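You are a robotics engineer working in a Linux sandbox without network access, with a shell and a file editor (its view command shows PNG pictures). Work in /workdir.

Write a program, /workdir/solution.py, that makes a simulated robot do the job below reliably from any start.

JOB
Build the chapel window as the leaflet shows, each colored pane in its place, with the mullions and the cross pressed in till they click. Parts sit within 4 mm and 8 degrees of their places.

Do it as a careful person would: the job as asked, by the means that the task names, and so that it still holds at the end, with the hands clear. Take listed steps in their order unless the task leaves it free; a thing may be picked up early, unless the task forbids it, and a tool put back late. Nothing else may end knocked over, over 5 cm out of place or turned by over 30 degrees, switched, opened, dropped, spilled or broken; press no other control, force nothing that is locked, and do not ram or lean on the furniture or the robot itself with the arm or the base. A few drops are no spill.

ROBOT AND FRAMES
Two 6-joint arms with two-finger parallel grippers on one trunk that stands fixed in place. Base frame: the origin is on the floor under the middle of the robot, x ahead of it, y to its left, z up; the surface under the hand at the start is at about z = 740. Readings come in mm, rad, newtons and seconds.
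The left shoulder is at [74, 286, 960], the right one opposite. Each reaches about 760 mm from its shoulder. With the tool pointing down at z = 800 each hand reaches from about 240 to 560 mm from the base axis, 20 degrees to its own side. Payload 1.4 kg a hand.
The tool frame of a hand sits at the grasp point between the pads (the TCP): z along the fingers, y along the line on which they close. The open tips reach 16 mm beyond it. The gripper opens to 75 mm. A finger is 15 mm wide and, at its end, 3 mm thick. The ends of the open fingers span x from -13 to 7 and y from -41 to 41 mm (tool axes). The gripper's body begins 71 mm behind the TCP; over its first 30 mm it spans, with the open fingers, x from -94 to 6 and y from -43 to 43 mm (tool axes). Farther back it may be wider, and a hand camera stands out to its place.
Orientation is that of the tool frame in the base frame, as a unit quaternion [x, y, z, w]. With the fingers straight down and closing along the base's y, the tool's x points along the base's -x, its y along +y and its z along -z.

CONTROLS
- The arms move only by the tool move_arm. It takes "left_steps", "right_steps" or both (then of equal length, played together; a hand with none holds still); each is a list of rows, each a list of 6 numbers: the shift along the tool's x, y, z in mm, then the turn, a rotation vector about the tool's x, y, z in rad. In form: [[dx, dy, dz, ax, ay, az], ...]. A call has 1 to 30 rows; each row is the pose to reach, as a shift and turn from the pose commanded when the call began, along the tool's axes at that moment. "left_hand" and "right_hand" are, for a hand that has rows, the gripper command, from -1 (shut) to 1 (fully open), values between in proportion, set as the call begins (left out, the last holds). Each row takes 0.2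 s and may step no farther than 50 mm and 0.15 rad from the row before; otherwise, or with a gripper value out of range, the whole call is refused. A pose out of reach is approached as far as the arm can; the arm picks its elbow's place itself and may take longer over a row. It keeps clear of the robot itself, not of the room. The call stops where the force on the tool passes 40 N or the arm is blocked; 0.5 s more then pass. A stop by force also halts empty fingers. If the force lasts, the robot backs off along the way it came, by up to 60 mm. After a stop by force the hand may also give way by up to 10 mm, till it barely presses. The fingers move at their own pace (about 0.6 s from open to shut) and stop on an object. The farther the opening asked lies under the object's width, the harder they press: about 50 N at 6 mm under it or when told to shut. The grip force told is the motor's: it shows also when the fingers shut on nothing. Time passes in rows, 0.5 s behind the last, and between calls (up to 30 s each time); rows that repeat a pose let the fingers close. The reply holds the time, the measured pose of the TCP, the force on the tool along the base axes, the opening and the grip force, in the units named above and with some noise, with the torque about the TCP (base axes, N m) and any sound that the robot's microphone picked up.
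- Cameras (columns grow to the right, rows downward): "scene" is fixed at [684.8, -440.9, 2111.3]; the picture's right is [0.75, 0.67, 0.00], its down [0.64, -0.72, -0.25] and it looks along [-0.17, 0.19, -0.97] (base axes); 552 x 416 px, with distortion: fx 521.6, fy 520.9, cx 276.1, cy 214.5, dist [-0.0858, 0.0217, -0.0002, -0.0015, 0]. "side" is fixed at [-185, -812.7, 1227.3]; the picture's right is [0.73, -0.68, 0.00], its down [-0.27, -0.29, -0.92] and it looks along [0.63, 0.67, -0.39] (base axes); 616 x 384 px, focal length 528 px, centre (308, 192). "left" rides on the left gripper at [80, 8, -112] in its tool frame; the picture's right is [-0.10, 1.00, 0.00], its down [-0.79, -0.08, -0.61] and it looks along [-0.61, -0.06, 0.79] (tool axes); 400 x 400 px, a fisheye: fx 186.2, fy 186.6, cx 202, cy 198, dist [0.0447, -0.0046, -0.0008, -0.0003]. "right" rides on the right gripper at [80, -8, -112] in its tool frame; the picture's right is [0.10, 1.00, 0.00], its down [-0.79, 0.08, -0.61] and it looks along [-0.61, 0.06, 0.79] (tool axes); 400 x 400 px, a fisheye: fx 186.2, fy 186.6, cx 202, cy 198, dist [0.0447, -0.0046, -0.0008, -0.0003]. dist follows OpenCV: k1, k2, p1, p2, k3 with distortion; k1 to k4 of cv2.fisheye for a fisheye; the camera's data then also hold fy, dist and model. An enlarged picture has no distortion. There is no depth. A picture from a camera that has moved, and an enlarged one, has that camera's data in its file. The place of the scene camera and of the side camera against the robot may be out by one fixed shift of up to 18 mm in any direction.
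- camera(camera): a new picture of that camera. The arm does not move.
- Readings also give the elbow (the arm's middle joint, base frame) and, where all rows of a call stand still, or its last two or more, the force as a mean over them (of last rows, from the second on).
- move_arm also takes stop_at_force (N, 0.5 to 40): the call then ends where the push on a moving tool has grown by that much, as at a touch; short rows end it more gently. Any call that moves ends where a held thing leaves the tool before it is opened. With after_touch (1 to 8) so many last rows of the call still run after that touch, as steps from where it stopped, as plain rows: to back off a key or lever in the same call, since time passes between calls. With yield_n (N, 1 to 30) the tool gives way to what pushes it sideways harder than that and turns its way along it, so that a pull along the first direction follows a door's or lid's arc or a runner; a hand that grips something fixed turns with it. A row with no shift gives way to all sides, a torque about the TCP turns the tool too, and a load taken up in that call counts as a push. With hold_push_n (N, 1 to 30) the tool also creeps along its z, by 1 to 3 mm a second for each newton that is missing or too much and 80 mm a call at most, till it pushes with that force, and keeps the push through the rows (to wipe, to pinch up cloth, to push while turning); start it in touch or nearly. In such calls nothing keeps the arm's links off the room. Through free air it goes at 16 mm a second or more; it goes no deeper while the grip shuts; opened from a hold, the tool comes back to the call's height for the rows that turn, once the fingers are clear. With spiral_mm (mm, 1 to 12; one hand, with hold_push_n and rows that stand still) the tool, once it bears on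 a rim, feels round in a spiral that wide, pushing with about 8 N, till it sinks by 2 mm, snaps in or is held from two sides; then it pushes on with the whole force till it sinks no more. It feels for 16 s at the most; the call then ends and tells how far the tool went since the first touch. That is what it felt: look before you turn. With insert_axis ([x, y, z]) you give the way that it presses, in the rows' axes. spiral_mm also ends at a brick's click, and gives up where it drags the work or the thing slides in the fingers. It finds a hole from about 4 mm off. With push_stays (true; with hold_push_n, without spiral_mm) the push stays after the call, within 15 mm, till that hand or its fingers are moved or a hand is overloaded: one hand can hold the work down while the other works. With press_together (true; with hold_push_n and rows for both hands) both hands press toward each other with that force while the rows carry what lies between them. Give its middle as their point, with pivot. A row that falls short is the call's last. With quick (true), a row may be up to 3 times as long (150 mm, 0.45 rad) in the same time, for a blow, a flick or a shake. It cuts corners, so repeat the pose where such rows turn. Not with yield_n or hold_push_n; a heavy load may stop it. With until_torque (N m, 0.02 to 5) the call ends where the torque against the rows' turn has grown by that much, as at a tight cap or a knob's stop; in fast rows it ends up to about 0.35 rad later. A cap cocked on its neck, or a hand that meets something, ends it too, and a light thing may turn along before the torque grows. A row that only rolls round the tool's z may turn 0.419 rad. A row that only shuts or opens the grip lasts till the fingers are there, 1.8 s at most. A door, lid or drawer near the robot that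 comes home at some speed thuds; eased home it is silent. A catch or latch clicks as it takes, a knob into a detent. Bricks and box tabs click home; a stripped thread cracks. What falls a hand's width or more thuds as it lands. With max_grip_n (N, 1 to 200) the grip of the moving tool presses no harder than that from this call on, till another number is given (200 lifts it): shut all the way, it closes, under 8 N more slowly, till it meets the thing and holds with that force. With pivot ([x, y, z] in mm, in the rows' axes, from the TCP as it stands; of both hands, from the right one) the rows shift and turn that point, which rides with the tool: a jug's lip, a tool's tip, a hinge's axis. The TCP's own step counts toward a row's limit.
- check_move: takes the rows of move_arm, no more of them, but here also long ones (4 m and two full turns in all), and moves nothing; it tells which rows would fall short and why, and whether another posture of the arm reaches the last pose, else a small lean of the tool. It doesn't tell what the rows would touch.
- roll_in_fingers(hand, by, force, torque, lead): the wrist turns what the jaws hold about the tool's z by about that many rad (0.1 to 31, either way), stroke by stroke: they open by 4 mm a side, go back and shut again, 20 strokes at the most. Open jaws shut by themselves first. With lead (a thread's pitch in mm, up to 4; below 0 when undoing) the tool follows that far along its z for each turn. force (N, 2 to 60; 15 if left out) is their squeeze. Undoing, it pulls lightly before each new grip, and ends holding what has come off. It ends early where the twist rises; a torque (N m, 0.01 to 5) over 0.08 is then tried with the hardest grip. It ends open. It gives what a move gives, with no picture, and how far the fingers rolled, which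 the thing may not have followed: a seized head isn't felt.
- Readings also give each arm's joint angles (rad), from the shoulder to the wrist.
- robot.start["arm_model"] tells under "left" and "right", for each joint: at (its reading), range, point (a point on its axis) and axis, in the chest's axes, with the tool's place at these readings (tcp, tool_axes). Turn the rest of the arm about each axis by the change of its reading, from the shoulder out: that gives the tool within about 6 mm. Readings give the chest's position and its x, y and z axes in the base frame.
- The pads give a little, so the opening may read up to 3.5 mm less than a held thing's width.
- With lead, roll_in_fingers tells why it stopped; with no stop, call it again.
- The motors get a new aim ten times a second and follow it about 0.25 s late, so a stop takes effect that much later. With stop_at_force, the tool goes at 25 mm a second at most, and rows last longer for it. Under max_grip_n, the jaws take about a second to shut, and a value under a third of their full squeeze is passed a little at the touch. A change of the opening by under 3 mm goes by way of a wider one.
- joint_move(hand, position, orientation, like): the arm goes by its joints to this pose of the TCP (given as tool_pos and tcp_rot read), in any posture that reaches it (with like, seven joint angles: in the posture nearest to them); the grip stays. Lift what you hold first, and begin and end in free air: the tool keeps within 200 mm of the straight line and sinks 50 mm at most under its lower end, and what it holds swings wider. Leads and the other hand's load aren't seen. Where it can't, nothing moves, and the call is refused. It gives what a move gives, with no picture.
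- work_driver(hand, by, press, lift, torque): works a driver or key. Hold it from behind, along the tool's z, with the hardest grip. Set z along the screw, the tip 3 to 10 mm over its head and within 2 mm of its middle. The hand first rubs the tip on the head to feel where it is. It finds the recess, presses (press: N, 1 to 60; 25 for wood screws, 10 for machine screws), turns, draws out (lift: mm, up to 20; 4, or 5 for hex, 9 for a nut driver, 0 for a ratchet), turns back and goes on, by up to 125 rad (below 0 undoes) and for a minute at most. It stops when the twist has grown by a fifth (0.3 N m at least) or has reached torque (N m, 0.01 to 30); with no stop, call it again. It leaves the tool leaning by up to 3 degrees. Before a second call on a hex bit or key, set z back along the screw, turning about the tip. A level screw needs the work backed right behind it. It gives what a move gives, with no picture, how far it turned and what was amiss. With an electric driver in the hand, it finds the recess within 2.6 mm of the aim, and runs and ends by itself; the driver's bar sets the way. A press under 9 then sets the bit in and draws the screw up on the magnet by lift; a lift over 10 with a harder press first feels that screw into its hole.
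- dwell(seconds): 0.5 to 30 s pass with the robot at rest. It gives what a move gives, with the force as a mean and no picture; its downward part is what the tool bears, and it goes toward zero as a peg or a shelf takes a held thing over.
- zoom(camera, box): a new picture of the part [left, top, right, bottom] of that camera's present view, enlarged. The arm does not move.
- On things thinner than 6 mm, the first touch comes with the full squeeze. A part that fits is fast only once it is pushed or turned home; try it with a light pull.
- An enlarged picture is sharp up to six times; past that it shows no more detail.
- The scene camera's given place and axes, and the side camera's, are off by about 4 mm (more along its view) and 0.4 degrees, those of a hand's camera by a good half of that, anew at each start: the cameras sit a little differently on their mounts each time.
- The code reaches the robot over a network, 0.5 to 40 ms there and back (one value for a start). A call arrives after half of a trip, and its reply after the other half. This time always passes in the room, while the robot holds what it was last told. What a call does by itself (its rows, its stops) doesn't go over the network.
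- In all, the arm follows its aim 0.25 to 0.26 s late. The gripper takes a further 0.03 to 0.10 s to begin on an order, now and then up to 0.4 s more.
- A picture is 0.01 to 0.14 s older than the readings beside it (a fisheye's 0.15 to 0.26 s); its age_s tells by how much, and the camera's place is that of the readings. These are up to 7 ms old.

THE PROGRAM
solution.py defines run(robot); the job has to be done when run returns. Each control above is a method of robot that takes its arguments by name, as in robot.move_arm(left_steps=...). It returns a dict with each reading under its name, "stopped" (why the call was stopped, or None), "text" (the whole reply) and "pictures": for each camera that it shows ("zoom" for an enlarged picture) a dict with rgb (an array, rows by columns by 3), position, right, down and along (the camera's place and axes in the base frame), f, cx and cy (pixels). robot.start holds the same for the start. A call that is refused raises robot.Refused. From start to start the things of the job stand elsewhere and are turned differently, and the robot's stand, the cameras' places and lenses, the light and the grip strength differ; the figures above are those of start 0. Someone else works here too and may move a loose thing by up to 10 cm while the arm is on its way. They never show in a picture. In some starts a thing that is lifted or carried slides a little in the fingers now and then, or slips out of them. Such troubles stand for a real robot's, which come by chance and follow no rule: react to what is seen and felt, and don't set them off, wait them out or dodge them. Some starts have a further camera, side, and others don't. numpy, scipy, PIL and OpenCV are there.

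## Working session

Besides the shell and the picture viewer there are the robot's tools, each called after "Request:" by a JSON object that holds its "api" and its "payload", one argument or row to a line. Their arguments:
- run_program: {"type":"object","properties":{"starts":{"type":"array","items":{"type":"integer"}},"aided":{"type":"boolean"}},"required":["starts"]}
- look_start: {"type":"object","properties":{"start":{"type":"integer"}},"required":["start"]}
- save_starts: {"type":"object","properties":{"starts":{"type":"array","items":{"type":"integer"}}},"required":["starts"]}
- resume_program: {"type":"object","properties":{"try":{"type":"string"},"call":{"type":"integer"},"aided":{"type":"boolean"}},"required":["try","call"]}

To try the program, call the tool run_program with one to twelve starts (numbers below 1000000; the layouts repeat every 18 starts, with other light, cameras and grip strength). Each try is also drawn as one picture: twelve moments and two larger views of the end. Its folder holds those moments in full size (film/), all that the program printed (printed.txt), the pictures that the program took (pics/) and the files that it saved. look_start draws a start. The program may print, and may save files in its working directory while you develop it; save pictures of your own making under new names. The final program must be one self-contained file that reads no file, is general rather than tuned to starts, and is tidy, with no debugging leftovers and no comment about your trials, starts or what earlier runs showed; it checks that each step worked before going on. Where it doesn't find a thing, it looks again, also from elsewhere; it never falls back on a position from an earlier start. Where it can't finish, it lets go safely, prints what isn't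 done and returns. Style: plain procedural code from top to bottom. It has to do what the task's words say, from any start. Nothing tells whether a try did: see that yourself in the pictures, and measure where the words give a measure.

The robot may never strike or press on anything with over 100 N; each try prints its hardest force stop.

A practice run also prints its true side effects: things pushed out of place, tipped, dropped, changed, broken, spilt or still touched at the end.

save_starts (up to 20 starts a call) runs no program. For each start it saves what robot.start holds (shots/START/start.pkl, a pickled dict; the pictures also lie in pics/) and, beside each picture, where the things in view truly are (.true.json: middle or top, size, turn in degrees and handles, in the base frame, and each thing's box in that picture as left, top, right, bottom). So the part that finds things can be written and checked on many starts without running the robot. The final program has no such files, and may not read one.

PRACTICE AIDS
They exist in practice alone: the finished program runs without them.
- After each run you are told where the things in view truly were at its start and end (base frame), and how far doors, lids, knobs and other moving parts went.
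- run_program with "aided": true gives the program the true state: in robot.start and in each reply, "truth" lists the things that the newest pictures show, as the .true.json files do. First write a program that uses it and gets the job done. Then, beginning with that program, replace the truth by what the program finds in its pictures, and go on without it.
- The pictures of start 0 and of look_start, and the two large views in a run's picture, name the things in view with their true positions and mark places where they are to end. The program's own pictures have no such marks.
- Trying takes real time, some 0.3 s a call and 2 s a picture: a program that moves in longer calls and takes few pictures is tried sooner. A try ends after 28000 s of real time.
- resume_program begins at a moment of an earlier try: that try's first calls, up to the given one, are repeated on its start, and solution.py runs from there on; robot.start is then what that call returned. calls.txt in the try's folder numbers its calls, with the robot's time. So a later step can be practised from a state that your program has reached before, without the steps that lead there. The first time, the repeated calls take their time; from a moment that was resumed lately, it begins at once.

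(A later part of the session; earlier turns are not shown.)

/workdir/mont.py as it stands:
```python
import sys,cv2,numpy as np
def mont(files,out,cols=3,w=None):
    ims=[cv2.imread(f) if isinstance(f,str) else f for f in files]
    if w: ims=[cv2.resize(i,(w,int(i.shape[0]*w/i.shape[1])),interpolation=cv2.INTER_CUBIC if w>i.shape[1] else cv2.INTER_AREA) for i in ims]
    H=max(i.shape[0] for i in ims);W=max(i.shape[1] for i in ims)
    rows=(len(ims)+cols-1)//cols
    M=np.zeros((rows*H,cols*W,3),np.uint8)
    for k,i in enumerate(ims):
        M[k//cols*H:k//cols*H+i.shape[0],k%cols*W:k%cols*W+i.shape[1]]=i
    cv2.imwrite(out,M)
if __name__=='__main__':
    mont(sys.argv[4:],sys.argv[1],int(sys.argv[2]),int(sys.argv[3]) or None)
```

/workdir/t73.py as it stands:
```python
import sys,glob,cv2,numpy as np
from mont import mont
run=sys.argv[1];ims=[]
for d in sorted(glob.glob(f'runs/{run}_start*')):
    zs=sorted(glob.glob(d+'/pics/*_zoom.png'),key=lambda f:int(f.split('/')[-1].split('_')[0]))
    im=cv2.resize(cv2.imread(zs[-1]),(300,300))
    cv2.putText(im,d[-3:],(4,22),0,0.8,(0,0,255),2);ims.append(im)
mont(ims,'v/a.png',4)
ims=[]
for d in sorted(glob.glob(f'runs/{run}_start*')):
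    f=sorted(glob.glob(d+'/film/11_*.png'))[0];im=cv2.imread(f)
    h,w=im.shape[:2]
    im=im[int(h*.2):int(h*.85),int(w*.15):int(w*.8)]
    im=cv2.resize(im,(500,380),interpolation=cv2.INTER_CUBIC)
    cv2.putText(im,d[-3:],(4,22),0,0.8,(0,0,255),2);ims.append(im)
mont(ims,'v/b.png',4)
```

Request:
{"api": "run_program", "payload": {
  "starts": [212,213,214,215,216,217,218,219,220,221,222,223]
}}

```text
start 212: the program ran to its end; ended at 1227 s after 620 calls; force stops 0; side effects: none; picture: runs/042_start212/film.png
truly, at the start (base frame, mm): window plinth middle [463.0, -16.0, 752.0], turned 99.0 degrees; flameless tea light middle [300.0, 85.0, 758.0], turned 170.0 degrees; flameless tea light middle [567.0, 275.0, 758.0], turned 22.0 degrees; green pane middle [471.0, -430.0, 766.0], turned -77.0 degrees; red pane middle [369.0, -299.0, 766.0], turned -77.0 degrees; green pane middle [522.0, -341.0, 766.0], turned -77.0 degrees; blue pane middle [403.0, -446.0, 766.0], turned -77.0 degrees; yellow pane middle [505.0, -268.0, 766.0], turned -77.0 degrees; blue pane middle [437.0, -284.0, 766.0], turned -77.0 degrees; purple pane middle [539.0, -414.0, 766.0], turned -77.0 degrees; white pane middle [454.0, -357.0, 766.0], turned -77.0 degrees; purple pane middle [386.0, -373.0, 766.0], turned -77.0 degrees; window gable middle [279.0, -129.0, 775.0], turned 78.0 degrees; grooved mullion middle [487.0, 348.0, 820.0], turned -88.0 degrees; grooved mullion middle [488.0, 292.0, 820.0], turned -88.0 degrees; grooved mullion middle [490.0, 236.0, 820.0], turned -88.0 degrees
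truly, at the end (base frame, mm): window plinth middle [463.0, -16.0, 752.0], turned 99.0 degrees; flameless tea light middle [441.0, -69.0, 776.0], turned 52.0 degrees; flameless tea light middle [426.0, 29.0, 776.0], turned 120.0 degrees; green pane middle [501.0, -75.0, 784.0], turned -81.0 degrees; red pane middle [490.0, -11.0, 784.0], turned -81.0 degrees; green pane middle [480.0, 52.0, 784.0], turned -80.0 degrees; blue pane middle [480.0, 52.0, 824.0], turned -81.0 degrees; yellow pane middle [490.0, -11.0, 824.0], turned -80.0 degrees; blue pane middle [501.0, -75.0, 824.0], turned -81.0 degrees; purple pane middle [501.0, -74.0, 864.0], turned -81.0 degrees; white pane middle [490.0, -12.0, 864.0], turned -80.0 degrees; purple pane middle [479.0, 52.0, 864.0], turned -81.0 degrees; window gable middle [490.0, -12.0, 921.0], turned 99.0 degrees; grooved mullion middle [474.0, 83.0, 823.0], turned -80.0 degrees; grooved mullion middle [485.0, 20.0, 823.0], turned -80.0 degrees; grooved mullion middle [495.0, -43.0, 823.0], turned -80.0 degrees

start 213: the program ran to its end; ended at 1736 s after 857 calls; force stops 0; side effects: none; picture: runs/042_start213/film.png
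truly, at the start (base frame, mm): window plinth middle [468.0, 40.0, 752.0], turned 1.0 degrees; flameless tea light middle [386.0, 164.0, 758.0], turned -77.0 degrees; flameless tea light middle [451.0, 304.0, 758.0], turned -77.0 degrees; green pane middle [377.0, -414.0, 766.0], turned -89.0 degrees; red pane middle [305.0, -265.0, 766.0], turned -89.0 degrees; green pane middle [446.0, -338.0, 766.0], turned -89.0 degrees; blue pane middle [307.0, -415.0, 766.0], turned -89.0 degrees; yellow pane middle [445.0, -263.0, 766.0], turned -89.0 degrees; blue pane middle [375.0, -264.0, 766.0], turned -89.0 degrees; purple pane middle [447.0, -413.0, 766.0], turned -89.0 degrees; white pane middle [376.0, -339.0, 766.0], turned -89.0 degrees; purple pane middle [306.0, -340.0, 766.0], turned -89.0 degrees; window gable middle [278.0, -88.0, 775.0], turned 82.0 degrees; grooved mullion middle [591.0, 331.0, 820.0], turned -108.0 degrees; grooved mullion middle [574.0, 278.0, 820.0], turned -108.0 degrees; grooved mullion middle [556.0, 225.0, 820.0], turned -108.0 degrees
truly, at the end (base frame, mm): window plinth middle [471.0, 41.0, 752.0], turned 1.0 degrees; flameless tea light middle [420.0, 71.0, 776.0], turned -77.0 degrees; flameless tea light middle [520.0, 72.0, 776.0], turned -176.0 degrees; green pane middle [407.0, 12.0, 784.0], turned 1.0 degrees; red pane middle [471.0, 13.0, 784.0], turned -179.0 degrees; green pane middle [536.0, 14.0, 784.0], turned 1.0 degrees; blue pane middle [536.0, 14.0, 824.0], turned 1.0 degrees; yellow pane middle [471.0, 13.0, 824.0], turned 1.0 degrees; blue pane middle [407.0, 12.0, 824.0], turned 1.0 degrees; purple pane middle [407.0, 12.0, 864.0], turned 1.0 degrees; white pane middle [472.0, 13.0, 864.0], turned 1.0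 degrees; purple pane middle [536.0, 14.0, 864.0], turned 1.0 degrees; window gable middle [471.0, 12.0, 921.0], turned -179.0 degrees; grooved mullion middle [567.0, 15.0, 823.0], turned -179.0 degrees; grooved mullion middle [503.0, 14.0, 823.0], turned -179.0 degrees; grooved mullion middle [439.0, 13.0, 823.0], turned -179.0 degrees

start 214: the program ran to its end; ended at 1297 s after 691 calls; force stops 0; side effects: none; picture: runs/042_start214/film.png
truly, at the start (base frame, mm): window plinth middle [491.0, 28.0, 752.0], turned -88.0 degrees; flameless tea light middle [372.0, 170.0, 758.0], turned -169.0 degrees; flameless tea light middle [344.0, 357.0, 758.0], turned -39.0 degrees; green pane middle [438.0, -362.0, 766.0], turned -96.0 degrees; red pane middle [384.0, -206.0, 766.0], turned -96.0 degrees; green pane middle [516.0, -295.0, 766.0], turned -96.0 degrees; blue pane middle [369.0, -355.0, 766.0], turned -96.0 degrees; yellow pane middle [523.0, -220.0, 766.0], turned -96.0 degrees; blue pane middle [453.0, -213.0, 766.0], turned -96.0 degrees; purple pane middle [508.0, -369.0, 766.0], turned -96.0 degrees; white pane middle [446.0, -288.0, 766.0], turned -96.0 degrees; purple pane middle [376.0, -281.0, 766.0], turned -96.0 degrees; window gable middle [338.0, 2.0, 775.0], turned -61.0 degrees; grooved mullion middle [540.0, 404.0, 820.0], turned -93.0 degrees; grooved mullion middle [537.0, 348.0, 820.0], turned -93.0 degrees; grooved mullion middle [534.0, 292.0, 820.0], turned -93.0 degrees
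truly, at the end (base frame, mm): window plinth middle [491.0, 27.0, 752.0], turned -87.0 degrees; flameless tea light middle [518.0, 78.0, 776.0], turned 108.0 degrees; flameless tea light middle [523.0, -22.0, 776.0], turned -103.0 degrees; green pane middle [460.0, 90.0, 784.0], turned -87.0 degrees; red pane middle [463.0, 25.0, 784.0], turned -87.0 degrees; green pane middle [466.0, -39.0, 784.0], turned -88.0 degrees; blue pane middle [466.0, -39.0, 824.0], turned -87.0 degrees; yellow pane middle [462.0, 25.0, 824.0], turned -87.0 degrees; blue pane middle [459.0, 89.0, 824.0], turned -88.0 degrees; purple pane middle [466.0, -38.0, 864.0], turned -87.0 degrees; white pane middle [463.0, 25.0, 864.0], turned -87.0 degrees; purple pane middle [460.0, 90.0, 864.0], turned -88.0 degrees; window gable middle [463.0, 26.0, 921.0], turned -87.0 degrees; grooved mullion middle [467.0, -70.0, 823.0], turned -87.0 degrees; grooved mullion middle [464.0, -7.0, 823.0], turned -87.0 degrees; grooved mullion middle [461.0, 57.0, 823.0], turned -86.0 degrees

start 215: the program ran to its end; ended at 1188 s after 640 calls; force stops 0; side effects: none; picture: runs/042_start215/film.png
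truly, at the start (base frame, mm): window plinth middle [473.0, -41.0, 752.0], turned -86.0 degrees; flameless tea light middle [278.0, 327.0, 758.0], turned -13.0 degrees; flameless tea light middle [470.0, 210.0, 758.0], turned 51.0 degrees; green pane middle [424.0, -404.0, 766.0], turned -71.0 degrees; red pane middle [308.0, -286.0, 766.0], turned -71.0 degrees; green pane middle [465.0, -310.0, 766.0], turned -71.0 degrees; blue pane middle [358.0, -427.0, 766.0], turned -71.0 degrees; yellow pane middle [440.0, -239.0, 766.0], turned -71.0 degrees; blue pane middle [374.0, -263.0, 766.0], turned -71.0 degrees; purple pane middle [490.0, -381.0, 766.0], turned -71.0 degrees; white pane middle [399.0, -333.0, 766.0], turned -71.0 degrees; purple pane middle [333.0, -357.0, 766.0], turned -71.0 degrees; window gable middle [290.0, 26.0, 775.0], turned -112.0 degrees; grooved mullion middle [602.0, 377.0, 820.0], turned -107.0 degrees; grooved mullion middle [586.0, 324.0, 820.0], turned -107.0 degrees; grooved mullion middle [569.0, 270.0, 820.0], turned -107.0 degrees
truly, at the end (base frame, mm): window plinth middle [473.0, -41.0, 752.0], turned -86.0 degrees; flameless tea light middle [499.0, 11.0, 776.0], turned -108.0 degrees; flameless tea light middle [506.0, -89.0, 776.0], turned -44.0 degrees; green pane middle [440.0, 22.0, 784.0], turned -86.0 degrees; red pane middle [445.0, -42.0, 784.0], turned 94.0 degrees; green pane middle [449.0, -108.0, 784.0], turned -86.0 degrees; blue pane middle [449.0, -107.0, 824.0], turned -86.0 degrees; yellow pane middle [445.0, -42.0, 824.0], turned -86.0 degrees; blue pane middle [440.0, 21.0, 824.0], turned -86.0 degrees; purple pane middle [440.0, 21.0, 864.0], turned -86.0 degrees; white pane middle [445.0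, -42.0, 864.0], turned -85.0 degrees; purple pane middle [449.0, -106.0, 864.0], turned -86.0 degrees; window gable middle [445.0, -43.0, 921.0], turned -86.0 degrees; grooved mullion middle [452.0, -139.0, 823.0], turned -86.0 degrees; grooved mullion middle [447.0, -75.0, 823.0], turned -86.0 degrees; grooved mullion middle [443.0, -11.0, 823.0], turned -86.0 degrees

start 216: the program ran to its end; ended at 1265 s after 659 calls; force stops 0; side effects: none; picture: runs/042_start216/film.png
truly, at the start (base frame, mm): window plinth middle [483.0, -50.0, 752.0], turned -91.0 degrees; flameless tea light middle [377.0, -8.0, 758.0], turned 123.0 degrees; flameless tea light middle [332.0, 138.0, 758.0], turned -82.0 degrees; green pane middle [354.0, -466.0, 766.0], turned -89.0 degrees; red pane middle [280.0, -317.0, 766.0], turned -89.0 degrees; green pane middle [422.0, -389.0, 766.0], turned -89.0 degrees; blue pane middle [284.0, -467.0, 766.0], turned -89.0 degrees; yellow pane middle [420.0, -314.0, 766.0], turned -89.0 degrees; blue pane middle [350.0, -316.0, 766.0], turned -89.0 degrees; purple pane middle [424.0, -464.0, 766.0], turned -89.0 degrees; white pane middle [352.0, -391.0, 766.0], turned -89.0 degrees; purple pane middle [282.0, -392.0, 766.0], turned -89.0 degrees; window gable middle [287.0, -115.0, 775.0], turned 79.0 degrees; grooved mullion middle [592.0, 304.0, 820.0], turned -107.0 degrees; grooved mullion middle [575.0, 250.0, 820.0], turned -107.0 degrees; grooved mullion middle [558.0, 197.0, 820.0], turned -107.0 degrees
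truly, at the end (base frame, mm): window plinth middle [483.0, -50.0, 752.0], turned -91.0 degrees; flameless tea light middle [512.0, -101.0, 776.0], turned 92.0 degrees; flameless tea light middle [514.0, -1.0, 776.0], turned -140.0 degrees; green pane middle [456.0, 15.0, 784.0], turned -91.0 degrees; red pane middle [455.0, -49.0, 784.0], turned 89.0 degrees; green pane middle [454.0, -113.0, 784.0], turned -91.0 degrees; blue pane middle [455.0, 13.0, 824.0], turned -91.0 degrees; yellow pane middle [454.0, -50.0, 824.0], turned -91.0 degrees; blue pane middle [454.0, -113.0, 824.0], turned -90.0 degrees; purple pane middle [456.0, 15.0, 864.0], turned -91.0 degrees; white pane middle [455.0, -51.0, 864.0], turned -91.0 degrees; purple pane middle [453.0, -113.0, 864.0], turned 89.0 degrees; window gable middle [455.0, -49.0, 921.0], turned 89.0 degrees; grooved mullion middle [453.0, -146.0, 823.0], turned -91.0 degrees; grooved mullion middle [454.0, -82.0, 823.0], turned -91.0 degrees; grooved mullion middle [455.0, -18.0, 823.0], turned -91.0 degrees

start 217: the program ran to its end; ended at 1258 s after 631 calls; force stops 0; side effects: none; picture: runs/042_start217/film.png
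truly, at the start (base frame, mm): window plinth middle [486.0, -16.0, 752.0], turned 54.0 degrees; flameless tea light middle [381.0, 280.0, 758.0], turned 28.0 degrees; flameless tea light middle [393.0, 401.0, 758.0], turned -97.0 degrees; green pane middle [428.0, -399.0, 766.0], turned -96.0 degrees; red pane middle [374.0, -242.0, 766.0], turned -96.0 degrees; green pane middle [505.0, -332.0, 766.0], turned -96.0 degrees; blue pane middle [358.0, -392.0, 766.0], turned -96.0 degrees; yellow pane middle [513.0, -257.0, 766.0], turned -96.0 degrees; blue pane middle [443.0, -250.0, 766.0], turned -96.0 degrees; purple pane middle [497.0, -406.0, 766.0], turned -96.0 degrees; white pane middle [435.0, -324.0, 766.0], turned -96.0 degrees; purple pane middle [366.0, -317.0, 766.0], turned -96.0 degrees; window gable middle [309.0, -8.0, 775.0], turned 83.0 degrees; grooved mullion middle [539.0, 341.0, 820.0], turned -67.0 degrees; grooved mullion middle [562.0, 290.0, 820.0], turned -67.0 degrees; grooved mullion middle [584.0, 238.0, 820.0], turned -67.0 degrees
truly, at the end (base frame, mm): window plinth middle [486.0, -16.0, 752.0], turned 54.0 degrees; flameless tea light middle [491.0, 42.0, 776.0], turned -45.0 degrees; flameless tea light middle [431.0, -38.0, 776.0], turned 179.0 degrees; green pane middle [471.0, -84.0, 784.0], turned -126.0 degrees; red pane middle [509.0, -32.0, 784.0], turned -127.0 degrees; green pane middle [546.0, 19.0, 784.0], turned -126.0 degrees; blue pane middle [546.0, 19.0, 824.0], turned 54.0 degrees; yellow pane middle [509.0, -32.0, 824.0], turned -126.0 degrees; blue pane middle [470.0, -84.0, 824.0], turned -127.0 degrees; purple pane middle [471.0, -84.0, 864.0], turned -126.0 degrees; white pane middle [508.0, -32.0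, 864.0], turned -126.0 degrees; purple pane middle [546.0, 20.0, 864.0], turned -126.0 degrees; window gable middle [509.0, -32.0, 921.0], turned 54.0 degrees; grooved mullion middle [528.0, -6.0, 823.0], turned -126.0 degrees; grooved mullion middle [490.0, -58.0, 823.0], turned -126.0 degrees; grooved mullion middle [452.0, -110.0, 823.0], turned -126.0 degrees

start 218: the program ran to its end; ended at 1731 s after 886 calls; force stops 0; side effects: none; picture: runs/042_start218/film.png
truly, at the start (base frame, mm): window plinth middle [467.0, 19.0, 752.0], turned -95.0 degrees; flameless tea light middle [444.0, 393.0, 758.0], turned 16.0 degrees; flameless tea light middle [326.0, 401.0, 758.0], turned -99.0 degrees; green pane middle [465.0, -346.0, 766.0], turned -87.0 degrees; red pane middle [386.0, -201.0, 766.0], turned -87.0 degrees; green pane middle [530.0, -267.0, 766.0], turned -87.0 degrees; blue pane middle [395.0, -350.0, 766.0], turned -87.0 degrees; yellow pane middle [526.0, -192.0, 766.0], turned -87.0 degrees; blue pane middle [456.0, -196.0, 766.0], turned -87.0 degrees; purple pane middle [535.0, -342.0, 766.0], turned -87.0 degrees; white pane middle [460.0, -271.0, 766.0], turned -87.0 degrees; purple pane middle [390.0, -275.0, 766.0], turned -87.0 degrees; window gable middle [614.0, -1.0, 775.0], turned 80.0 degrees; grooved mullion middle [591.0, 352.0, 820.0], turned -82.0 degrees; grooved mullion middle [599.0, 297.0, 820.0], turned -82.0 degrees; grooved mullion middle [607.0, 241.0, 820.0], turned -82.0 degrees
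truly, at the end (base frame, mm): window plinth middle [468.0, 19.0, 752.0], turned -96.0 degrees; flameless tea light middle [503.0, 66.0, 776.0], turned -82.0 degrees; flameless tea light middle [492.0, -33.0, 776.0], turned 174.0 degrees; green pane middle [446.0, 85.0, 784.0], turned -96.0 degrees; red pane middle [440.0, 22.0, 784.0], turned -96.0 degrees; green pane middle [434.0, -42.0, 784.0], turned -96.0 degrees; blue pane middle [434.0, -43.0, 824.0], turned -96.0 degrees; yellow pane middle [440.0, 22.0, 824.0], turned -96.0 degrees; blue pane middle [446.0, 85.0, 824.0], turned -96.0 degrees; purple pane middle [434.0, -43.0, 864.0], turned -96.0 degrees; white pane middle [440.0, 21.0, 864.0], turned -95.0 degrees; purple pane middle [446.0, 85.0, 864.0], turned -96.0 degrees; window gable middle [440.0, 21.0, 921.0], turned 84.0 degrees; grooved mullion middle [449.0, 117.0, 823.0], turned -95.0 degrees; grooved mullion middle [443.0, 53.0, 823.0], turned -95.0 degrees; grooved mullion middle [437.0, -10.0, 823.0], turned -94.0 degrees

start 219: the program ran to its end; ended at 1569 s after 769 calls; force stops 0; side effects: none; picture: runs/042_start219/film.png
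truly, at the start (base frame, mm): window plinth middle [521.0, 147.0, 752.0], turned -91.0 degrees; flameless tea light middle [461.0, 605.0, 758.0], turned -124.0 degrees; flameless tea light middle [509.0, 505.0, 758.0], turned -60.0 degrees; green pane middle [503.0, -261.0, 766.0], turned -80.0 degrees; red pane middle [408.0, -125.0, 766.0], turned -80.0 degrees; green pane middle [559.0, -175.0, 766.0], turned -80.0 degrees; blue pane middle [435.0, -273.0, 766.0], turned -80.0 degrees; yellow pane middle [546.0, -101.0, 766.0], turned -80.0 degrees; blue pane middle [477.0, -113.0, 766.0], turned -80.0 degrees; purple pane middle [572.0, -249.0, 766.0], turned -80.0 degrees; white pane middle [490.0, -187.0, 766.0], turned -80.0 degrees; purple pane middle [421.0, -199.0, 766.0], turned -80.0 degrees; window gable middle [375.0, 142.0, 775.0], turned 76.0 degrees; grooved mullion middle [615.0, 512.0, 820.0], turned -93.0 degrees; grooved mullion middle [611.0, 456.0, 820.0], turned -93.0 degrees; grooved mullion middle [608.0, 400.0, 820.0], turned -93.0 degrees
truly, at the end (base frame, mm): window plinth middle [520.0, 147.0, 752.0], turned -91.0 degrees; flameless tea light middle [549.0, 97.0, 776.0], turned -144.0 degrees; flameless tea light middle [551.0, 196.0, 776.0], turned -111.0 degrees; green pane middle [491.0, 84.0, 784.0], turned -91.0 degrees; red pane middle [492.0, 148.0, 784.0], turned -91.0 degrees; green pane middle [493.0, 211.0, 784.0], turned 89.0 degrees; blue pane middle [492.0, 84.0, 824.0], turned -91.0 degrees; yellow pane middle [492.0, 147.0, 824.0], turned 90.0 degrees; blue pane middle [493.0, 212.0, 824.0], turned -91.0 degrees; purple pane middle [494.0, 211.0, 864.0], turned 89.0 degrees; white pane middle [493.0, 148.0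, 864.0], turned 89.0 degrees; purple pane middle [491.0, 84.0, 864.0], turned -91.0 degrees; window gable middle [493.0, 147.0, 921.0], turned 89.0 degrees; grooved mullion middle [491.0, 52.0, 823.0], turned -91.0 degrees; grooved mullion middle [492.0, 116.0, 823.0], turned -91.0 degrees; grooved mullion middle [493.0, 180.0, 823.0], turned -90.0 degrees

start 220: the program ran to its end; ended at 1213 s after 631 calls; force stops 0; side effects: none; picture: runs/042_start220/film.png
truly, at the start (base frame, mm): window plinth middle [478.0, -26.0, 752.0], turned -91.0 degrees; flameless tea light middle [441.0, 302.0, 758.0], turned 136.0 degrees; flameless tea light middle [455.0, 159.0, 758.0], turned 121.0 degrees; green pane middle [363.0, -372.0, 766.0], turned -97.0 degrees; red pane middle [312.0, -215.0, 766.0], turned -97.0 degrees; green pane middle [442.0, -306.0, 766.0], turned -97.0 degrees; blue pane middle [294.0, -364.0, 766.0], turned -97.0 degrees; yellow pane middle [451.0, -231.0, 766.0], turned -97.0 degrees; blue pane middle [381.0, -223.0, 766.0], turned -97.0 degrees; purple pane middle [433.0, -380.0, 766.0], turned -97.0 degrees; white pane middle [372.0, -298.0, 766.0], turned -97.0 degrees; purple pane middle [303.0, -289.0, 766.0], turned -97.0 degrees; window gable middle [266.0, -7.0, 775.0], turned 87.0 degrees; grooved mullion middle [538.0, 365.0, 820.0], turned -86.0 degrees; grooved mullion middle [542.0, 309.0, 820.0], turned -86.0 degrees; grooved mullion middle [546.0, 253.0, 820.0], turned -86.0 degrees
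truly, at the end (base frame, mm): window plinth middle [478.0, -27.0, 752.0], turned -91.0 degrees; flameless tea light middle [509.0, 23.0, 776.0], turned 105.0 degrees; flameless tea light middle [507.0, -76.0, 776.0], turned 30.0 degrees; green pane middle [451.0, 37.0, 784.0], turned -91.0 degrees; red pane middle [450.0, -26.0, 784.0], turned -91.0 degrees; green pane middle [448.0, -90.0, 784.0], turned -91.0 degrees; blue pane middle [449.0, -89.0, 824.0], turned 89.0 degrees; yellow pane middle [450.0, -25.0, 824.0], turned -91.0 degrees; blue pane middle [451.0, 38.0, 824.0], turned -91.0 degrees; purple pane middle [451.0, 37.0, 864.0], turned -91.0 degrees; white pane middle [450.0, -26.0, 864.0], turned -91.0 degrees; purple pane middle [449.0, -90.0, 864.0], turned -92.0 degrees; window gable middle [450.0, -26.0, 921.0], turned 88.0 degrees; grooved mullion middle [448.0, -122.0, 823.0], turned -91.0 degrees; grooved mullion middle [451.0, 6.0, 823.0], turned -92.0 degrees; grooved mullion middle [452.0, 70.0, 823.0], turned -91.0 degrees

start 221: the program ran to its end; ended at 1499 s after 738 calls; force stops 0; side effects: none; picture: runs/042_start221/film.png
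truly, at the start (base frame, mm): window plinth middle [445.0, 31.0, 752.0], turned 135.0 degrees; flameless tea light middle [397.0, 207.0, 758.0], turned 154.0 degrees; flameless tea light middle [272.0, 246.0, 758.0], turned -106.0 degrees; green pane middle [490.0, -343.0, 766.0], turned -89.0 degrees; red pane middle [418.0, -194.0, 766.0], turned -89.0 degrees; green pane middle [559.0, -267.0, 766.0], turned -89.0 degrees; blue pane middle [420.0, -344.0, 766.0], turned -89.0 degrees; yellow pane middle [558.0, -192.0, 766.0], turned -89.0 degrees; blue pane middle [488.0, -193.0, 766.0], turned -89.0 degrees; purple pane middle [560.0, -342.0, 766.0], turned -89.0 degrees; white pane middle [489.0, -268.0, 766.0], turned -89.0 degrees; purple pane middle [419.0, -269.0, 766.0], turned -89.0 degrees; window gable middle [252.0, -160.0, 775.0], turned -94.0 degrees; grooved mullion middle [474.0, 427.0, 820.0], turned -72.0 degrees; grooved mullion middle [492.0, 374.0, 820.0], turned -72.0 degrees; grooved mullion middle [509.0, 321.0, 820.0], turned -72.0 degrees
truly, at the end (base frame, mm): window plinth middle [446.0, 31.0, 752.0], turned 135.0 degrees; flameless tea light middle [460.0, -26.0, 776.0], turned 69.0 degrees; flameless tea light middle [388.0, 45.0, 776.0], turned 58.0 degrees; green pane middle [511.0, 5.0, 784.0], turned -45.0 degrees; red pane middle [465.0, 51.0, 784.0], turned -44.0 degrees; green pane middle [420.0, 95.0, 784.0], turned -45.0 degrees; blue pane middle [420.0, 95.0, 824.0], turned -45.0 degrees; yellow pane middle [465.0, 51.0, 824.0], turned -45.0 degrees; blue pane middle [511.0, 5.0, 824.0], turned -45.0 degrees; purple pane middle [510.0, 6.0, 864.0], turned -45.0 degrees; white pane middle [465.0, 51.0, 864.0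], turned -44.0 degrees; purple pane middle [420.0, 96.0, 864.0], turned -45.0 degrees; window gable middle [465.0, 51.0, 921.0], turned -45.0 degrees; grooved mullion middle [397.0, 118.0, 823.0], turned -45.0 degrees; grooved mullion middle [533.0, -17.0, 823.0], turned -45.0 degrees; grooved mullion middle [488.0, 28.0, 823.0], turned -45.0 degrees

start 222: the program ran to its end; ended at 1819 s after 873 calls; force stops 0; side effects: none; picture: runs/042_start222/film.png
truly, at the start (base frame, mm): window plinth middle [548.0, 161.0, 752.0], turned -91.0 degrees; flameless tea light middle [388.0, 329.0, 758.0], turned 70.0 degrees; flameless tea light middle [678.0, 419.0, 758.0], turned 106.0 degrees; green pane middle [522.0, -287.0, 766.0], turned -88.0 degrees; red pane middle [447.0, -139.0, 766.0], turned -88.0 degrees; green pane middle [590.0, -210.0, 766.0], turned -88.0 degrees; blue pane middle [452.0, -289.0, 766.0], turned -88.0 degrees; yellow pane middle [587.0, -135.0, 766.0], turned -88.0 degrees; blue pane middle [517.0, -137.0, 766.0], turned -88.0 degrees; purple pane middle [592.0, -285.0, 766.0], turned -88.0 degrees; white pane middle [520.0, -212.0, 766.0], turned -88.0 degrees; purple pane middle [450.0, -214.0, 766.0], turned -88.0 degrees; window gable middle [413.0, 153.0, 775.0], turned -107.0 degrees; grooved mullion middle [603.0, 502.0, 820.0], turned -97.0 degrees; grooved mullion middle [596.0, 446.0, 820.0], turned -97.0 degrees; grooved mullion middle [588.0, 391.0, 820.0], turned -97.0 degrees
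truly, at the end (base frame, mm): window plinth middle [548.0, 161.0, 752.0], turned -92.0 degrees; flameless tea light middle [578.0, 211.0, 776.0], turned 30.0 degrees; flameless tea light middle [577.0, 110.0, 776.0], turned 16.0 degrees; green pane middle [521.0, 226.0, 784.0], turned -92.0 degrees; red pane middle [520.0, 161.0, 784.0], turned -91.0 degrees; green pane middle [519.0, 99.0, 784.0], turned -92.0 degrees; blue pane middle [518.0, 97.0, 824.0], turned -91.0 degrees; yellow pane middle [520.0, 161.0, 824.0], turned -91.0 degrees; blue pane middle [522.0, 227.0, 824.0], turned -92.0 degrees; purple pane middle [518.0, 98.0, 864.0], turned -91.0 degrees; white pane middle [520.0, 162.0, 864.0], turned -91.0 degrees; purple pane middle [522.0, 225.0, 864.0], turned 89.0 degrees; window gable middle [521.0, 162.0, 921.0], turned -92.0 degrees; grooved mullion middle [519.0, 130.0, 823.0], turned -91.0 degrees; grooved mullion middle [518.0, 66.0, 823.0], turned -91.0 degrees; grooved mullion middle [521.0, 194.0, 823.0], turned -92.0 degrees

start 223: the program ran to its end; ended at 1341 s after 679 calls; force stops 0; side effects: none; picture: runs/042_start223/film.png
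truly, at the start (base frame, mm): window plinth middle [388.0, -7.0, 752.0], turned -95.0 degrees; flameless tea light middle [281.0, 317.0, 758.0], turned 64.0 degrees; flameless tea light middle [548.0, 62.0, 758.0], turned 148.0 degrees; green pane middle [363.0, -426.0, 766.0], turned -111.0 degrees; red pane middle [352.0, -261.0, 766.0], turned -111.0 degrees; green pane middle [455.0, -382.0, 766.0], turned -111.0 degrees; blue pane middle [297.0, -401.0, 766.0], turned -111.0 degrees; yellow pane middle [483.0, -312.0, 766.0], turned -111.0 degrees; blue pane middle [417.0, -287.0, 766.0], turned -111.0 degrees; purple pane middle [428.0, -452.0, 766.0], turned -111.0 degrees; white pane middle [390.0, -357.0, 766.0], turned -111.0 degrees; purple pane middle [325.0, -331.0, 766.0], turned -111.0 degrees; window gable middle [220.0, 3.0, 775.0], turned 103.0 degrees; grooved mullion middle [460.0, 394.0, 820.0], turned -91.0 degrees; grooved mullion middle [460.0, 338.0, 820.0], turned -91.0 degrees; grooved mullion middle [459.0, 282.0, 820.0], turned -91.0 degrees
truly, at the end (base frame, mm): window plinth middle [387.0, -8.0, 752.0], turned -95.0 degrees; flameless tea light middle [421.0, 39.0, 776.0], turned -32.0 degrees; flameless tea light middle [411.0, -61.0, 776.0], turned 122.0 degrees; green pane middle [365.0, 57.0, 784.0], turned -95.0 degrees; red pane middle [359.0, -6.0, 784.0], turned -96.0 degrees; green pane middle [353.0, -69.0, 784.0], turned -95.0 degrees; blue pane middle [353.0, -70.0, 824.0], turned 85.0 degrees; yellow pane middle [359.0, -6.0, 824.0], turned -95.0 degrees; purple pane middle [364.0, 58.0, 864.0], turned -95.0 degrees; white pane middle [358.0, -6.0, 864.0], turned -95.0 degrees; purple pane middle [353.0, -69.0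, 864.0], turned -95.0 degrees; window gable middle [359.0, -7.0, 921.0], turned -95.0 degrees; grooved mullion middle [350.0, -102.0, 823.0], turned -95.0 degrees; grooved mullion middle [356.0, -38.0, 823.0], turned -95.0 degrees; grooved mullion middle [362.0, 26.0, 823.0], turned -95.0 degrees; grooved mullion middle [367.0, 90.0, 823.0], turned -95.0 degrees
```

```bash
cd /workdir; cp solution.py final_v2.py; cp -r src src_final2; for d in runs/042_start*; do echo $d $(wc -c < $d/printed.txt) $(cat $d/printed.txt); done; python3 t73.py 042; ls runs/042_start212; head -5 runs/042_start212/calls.txt
```

```text
runs/042_start212 0
runs/042_start213 0
runs/042_start214 0
runs/042_start215 0
runs/042_start216 0
runs/042_start217 0
runs/042_start218 0
runs/042_start219 0
runs/042_start220 0
runs/042_start221 0
runs/042_start222 0
runs/042_start223 0
calls.txt
film
film.png
pics
printed.txt
solution.py
1 1.3 s joint_move
2 7.8 s move_arm
3 8.7 s move_arm
4 9.5 s joint_move
5 16.0 s move_arm
```

View /workdir/v/a.png

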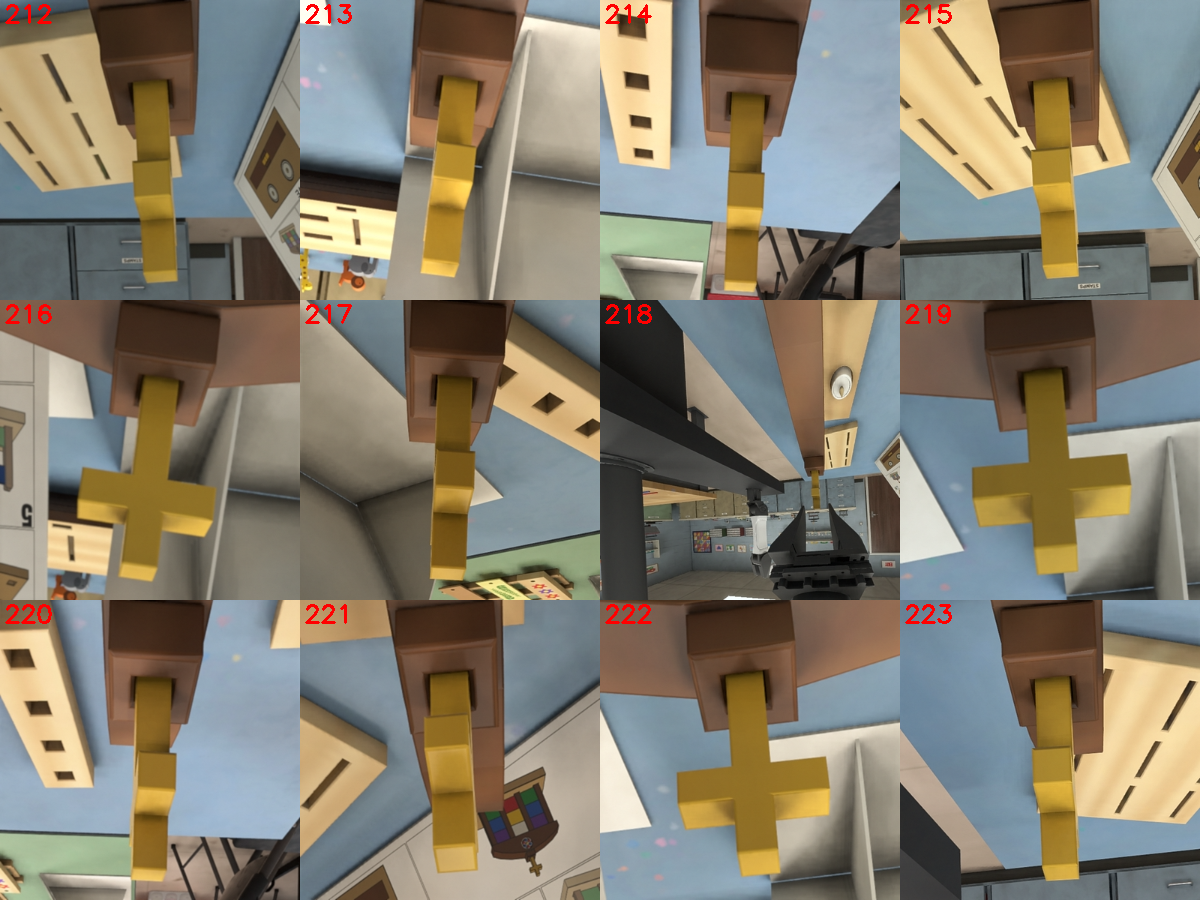

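View /workdir/v/b.png

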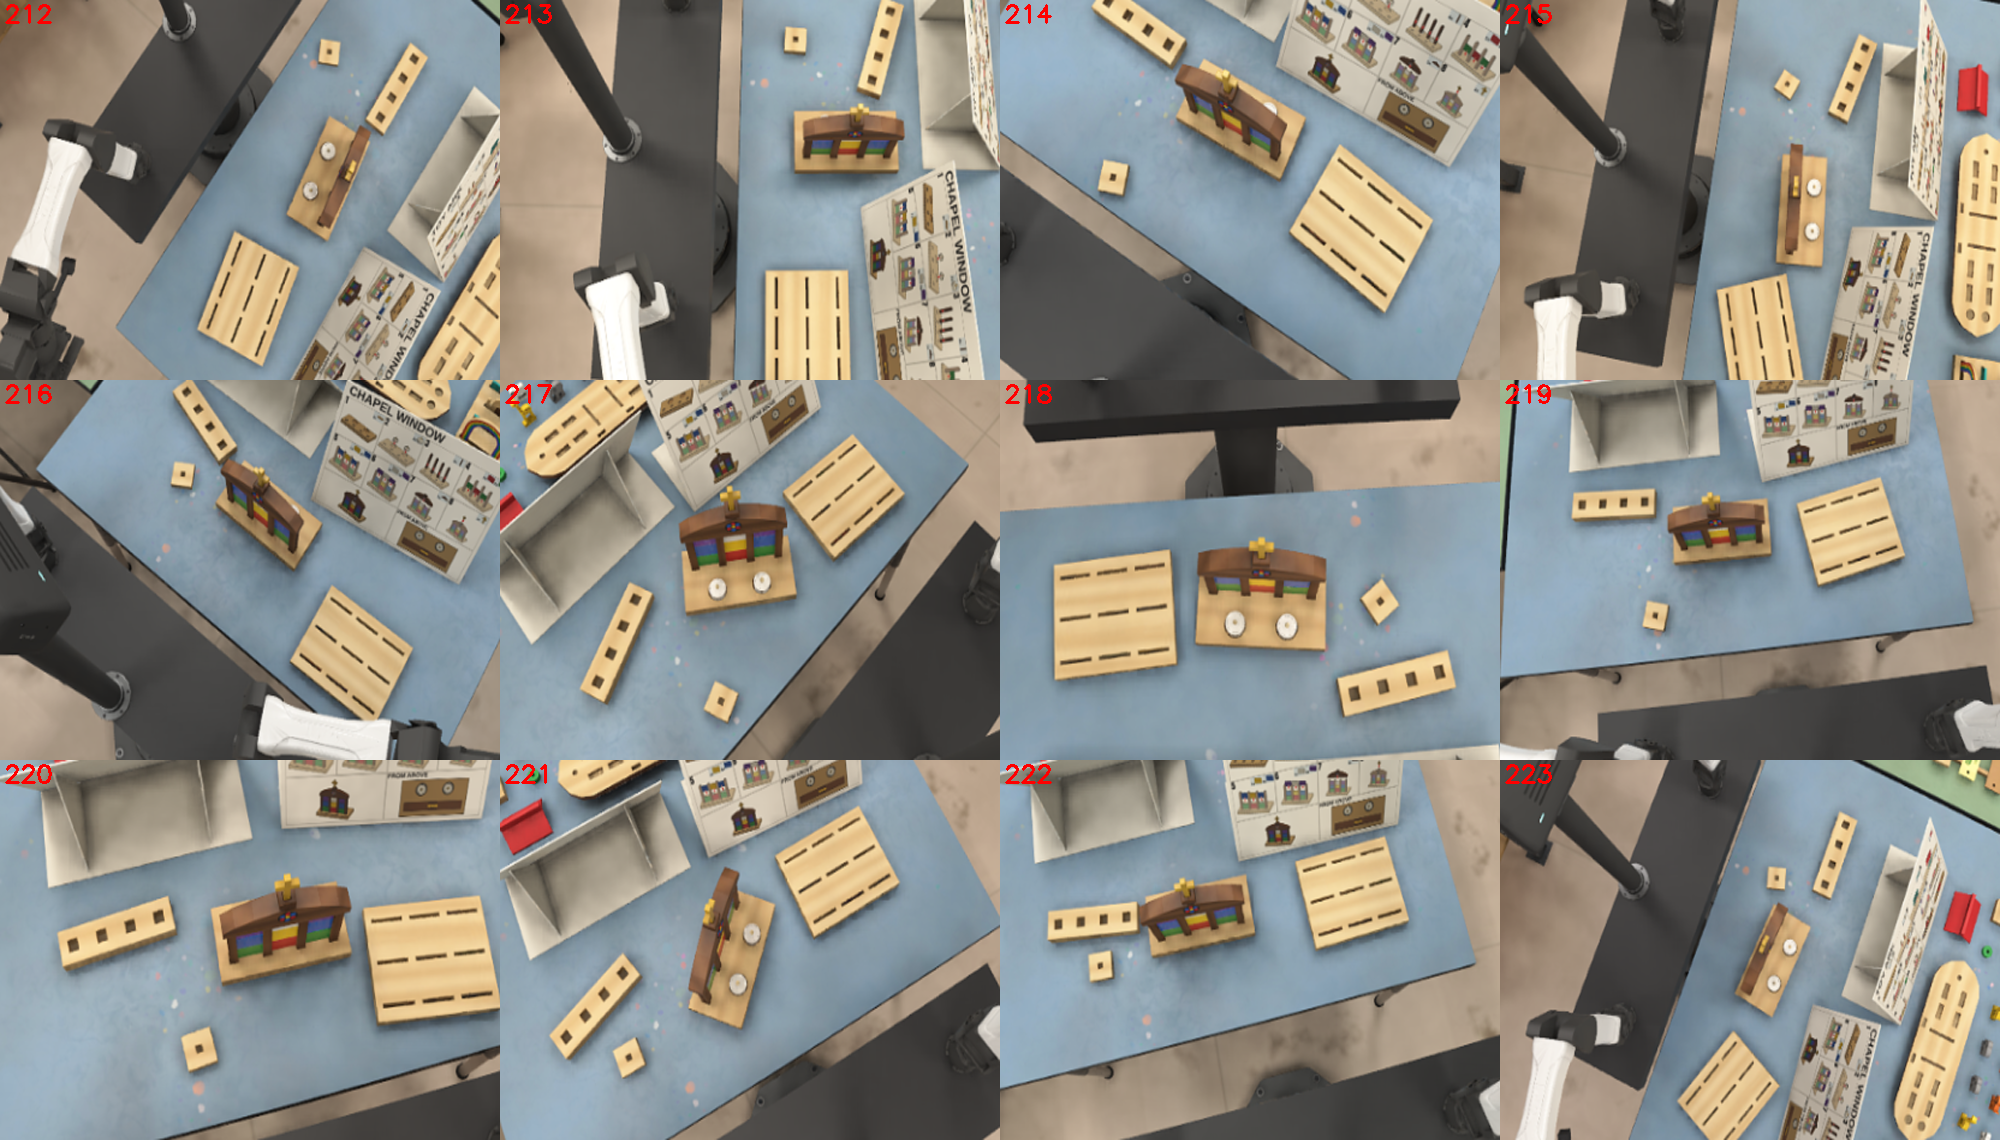

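```bash
cd /workdir; cat > /tmp/m.py <<'EOF'
import numpy as np
E={
212:((463,-16,99),"L441,-69,776 L426,29,776 g501,-75,784,-81 r490,-11,784,-81 g480,52,784,-80 b480,52,824,-81 y490,-11,824,-80 b501,-75,824,-81 p501,-74,864,-81 w490,-12,864,-80 p479,52,864,-81 G490,-12,921,99 M474,83,823,-80 M485,20,823,-80 M495,-43,823,-80"),
213:((471,41,1),"L420,71,776 L520,72,776 g407,12,784,1 r471,13,784,-179 g536,14,784,1 b536,14,824,1 y471,13,824,1 b407,12,824,1 p407,12,864,1 w472,13,864,1 p536,14,864,1 G471,12,921,-179 M567,15,823,-179 M503,14,823,-179 M439,13,823,-179"),
214:((491,27,-87),"L518,78,776 L523,-22,776 g460,90,784,-87 r463,25,784,-87 g466,-39,784,-88 b466,-39,824,-87 y462,25,824,-87 b459,89,824,-88 p466,-38,864,-87 w463,25,864,-87 p460,90,864,-88 G463,26,921,-87 M467,-70,823,-87 M464,-7,823,-87 M461,57,823,-86"),
215:((473,-41,-86),"L499,11,776 L506,-89,776 g440,22,784,-86 r445,-42,784,94 g449,-108,784,-86 b449,-107,824,-86 y445,-42,824,-86 b440,21,824,-86 p440,21,864,-86 w445,-42,864,-85 p449,-106,864,-86 G445,-43,921,-86 M452,-139,823,-86 M447,-75,823,-86 M443,-11,823,-86"),
216:((483,-50,-91),"L512,-101,776 L514,-1,776 g456,15,784,-91 r455,-49,784,89 g454,-113,784,-91 b455,13,824,-91 y454,-50,824,-91 b454,-113,824,-90 p456,15,864,-91 w455,-51,864,-91 p453,-113,864,89 G455,-49,921,89 M453,-146,823,-91 M454,-82,823,-91 M455,-18,823,-91"),
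217:((486,-16,54),"L491,42,776 L431,-38,776 g471,-84,784,-126 r509,-32,784,-127 g546,19,784,-126 b546,19,824,54 y509,-32,824,-126 b470,-84,824,-127 p471,-84,864,-126 w508,-32,864,-126 p546,20,864,-126 G509,-32,921,54 M528,-6,823,-126 M490,-58,823,-126 M452,-110,823,-126"),
218:((468,19,-96),"L503,66,776 L492,-33,776 g446,85,784,-96 r440,22,784,-96 g434,-42,784,-96 b434,-43,824,-96 y440,22,824,-96 b446,85,824,-96 p434,-43,864,-96 w440,21,864,-95 p446,85,864,-96 G440,21,921,84 M449,117,823,-95 M443,53,823,-95 M437,-10,823,-94"),
219:((520,147,-91),"L549,97,776 L551,196,776 g491,84,784,-91 r492,148,784,-91 g493,211,784,89 b492,84,824,-91 y492,147,824,90 b493,212,824,-91 p494,211,864,89 w493,148,864,89 p491,84,864,-91 G493,147,921,89 M491,52,823,-91 M492,116,823,-91 M493,180,823,-90"),
220:((478,-27,-91),"L509,23,776 L507,-76,776 g451,37,784,-91 r450,-26,784,-91 g448,-90,784,-91 b449,-89,824,89 y450,-25,824,-91 b451,38,824,-91 p451,37,864,-91 w450,-26,864,-91 p449,-90,864,-92 G450,-26,921,88 M448,-122,823,-91 M451,6,823,-92 M452,70,823,-91"),
221:((446,31,135),"L460,-26,776 L388,45,776 g511,5,784,-45 r465,51,784,-44 g420,95,784,-45 b420,95,824,-45 y465,51,824,-45 b511,5,824,-45 p510,6,864,-45 w465,51,864,-44 p420,96,864,-45 G465,51,921,-45 M397,118,823,-45 M533,-17,823,-45 M488,28,823,-45"),
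222:((548,161,-92),"L578,211,776 L577,110,776 g521,226,784,-92 r520,161,784,-91 g519,99,784,-92 b518,97,824,-91 y520,161,824,-91 b522,227,824,-92 p518,98,864,-91 w520,162,864,-91 p522,225,864,89 G521,162,921,-92 M519,130,823,-91 M518,66,823,-91 M521,194,823,-92"),
223:((387,-8,-95),"L421,39,776 L411,-61,776 g365,57,784,-95 r359,-6,784,-96 g353,-69,784,-95 b353,-70,824,85 y359,-6,824,-95 p364,58,864,-95 w358,-6,864,-95 p353,-69,864,-95 G359,-7,921,-95 M350,-102,823,-95 M356,-38,823,-95 M362,26,823,-95 M367,90,823,-95"),
}
T={'L':[(-50,30,776),(50,30,776)],'g':[(-64,-28,784),(64,-28,784)],'r':[(0,-28,784)],'b':[(-64,-28,824),(64,-28,824)],'y':[(0,-28,824)],'p':[(-64,-28,864),(64,-28,864)],'w':[(0,-28,864)],'G':[(0,-28,921)],'M':[(x,-28,823) for x in(-96,-32,32,96)]}
for s,((x,y,a),t) in E.items():
    c,si=np.cos(np.radians(a)),np.sin(np.radians(a));w=0;wa=0
    for it in t.split():
        v=list(map(float,it[1:].split(',')));d=np.array([c*(v[0]-x)+si*(v[1]-y),-si*(v[0]-x)+c*(v[1]-y),v[2]])
        w=max(w,min(np.linalg.norm(d-q) for q in T[it[0]]))
        if len(v)>3: wa=max(wa,abs((v[3]-a+90)%180-90))
    print(s,round(w,1),wa)
EOF
python3 /tmp/m.py; grep -n "RECESSES\|^WINDOW\|WINDOW =" src/p2_shapes.py
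```

```text
212 1.7 1.0
213 1.1 0
214 1.2 1.0
215 1.3 1.0
216 1.9 1.0
217 1.6 1.0
218 1.4 2.0
219 1.2 1.0
220 1.5 1.0
221 1.4 1.0
222 2.0 1.0
223 1.6 1.0
66:RECESSES = [(-50.0, 30.0), (50.0, 30.0)]
77:WINDOW = SOCKETS[0][1]
122:                       for x, y in RECESSES]),
```

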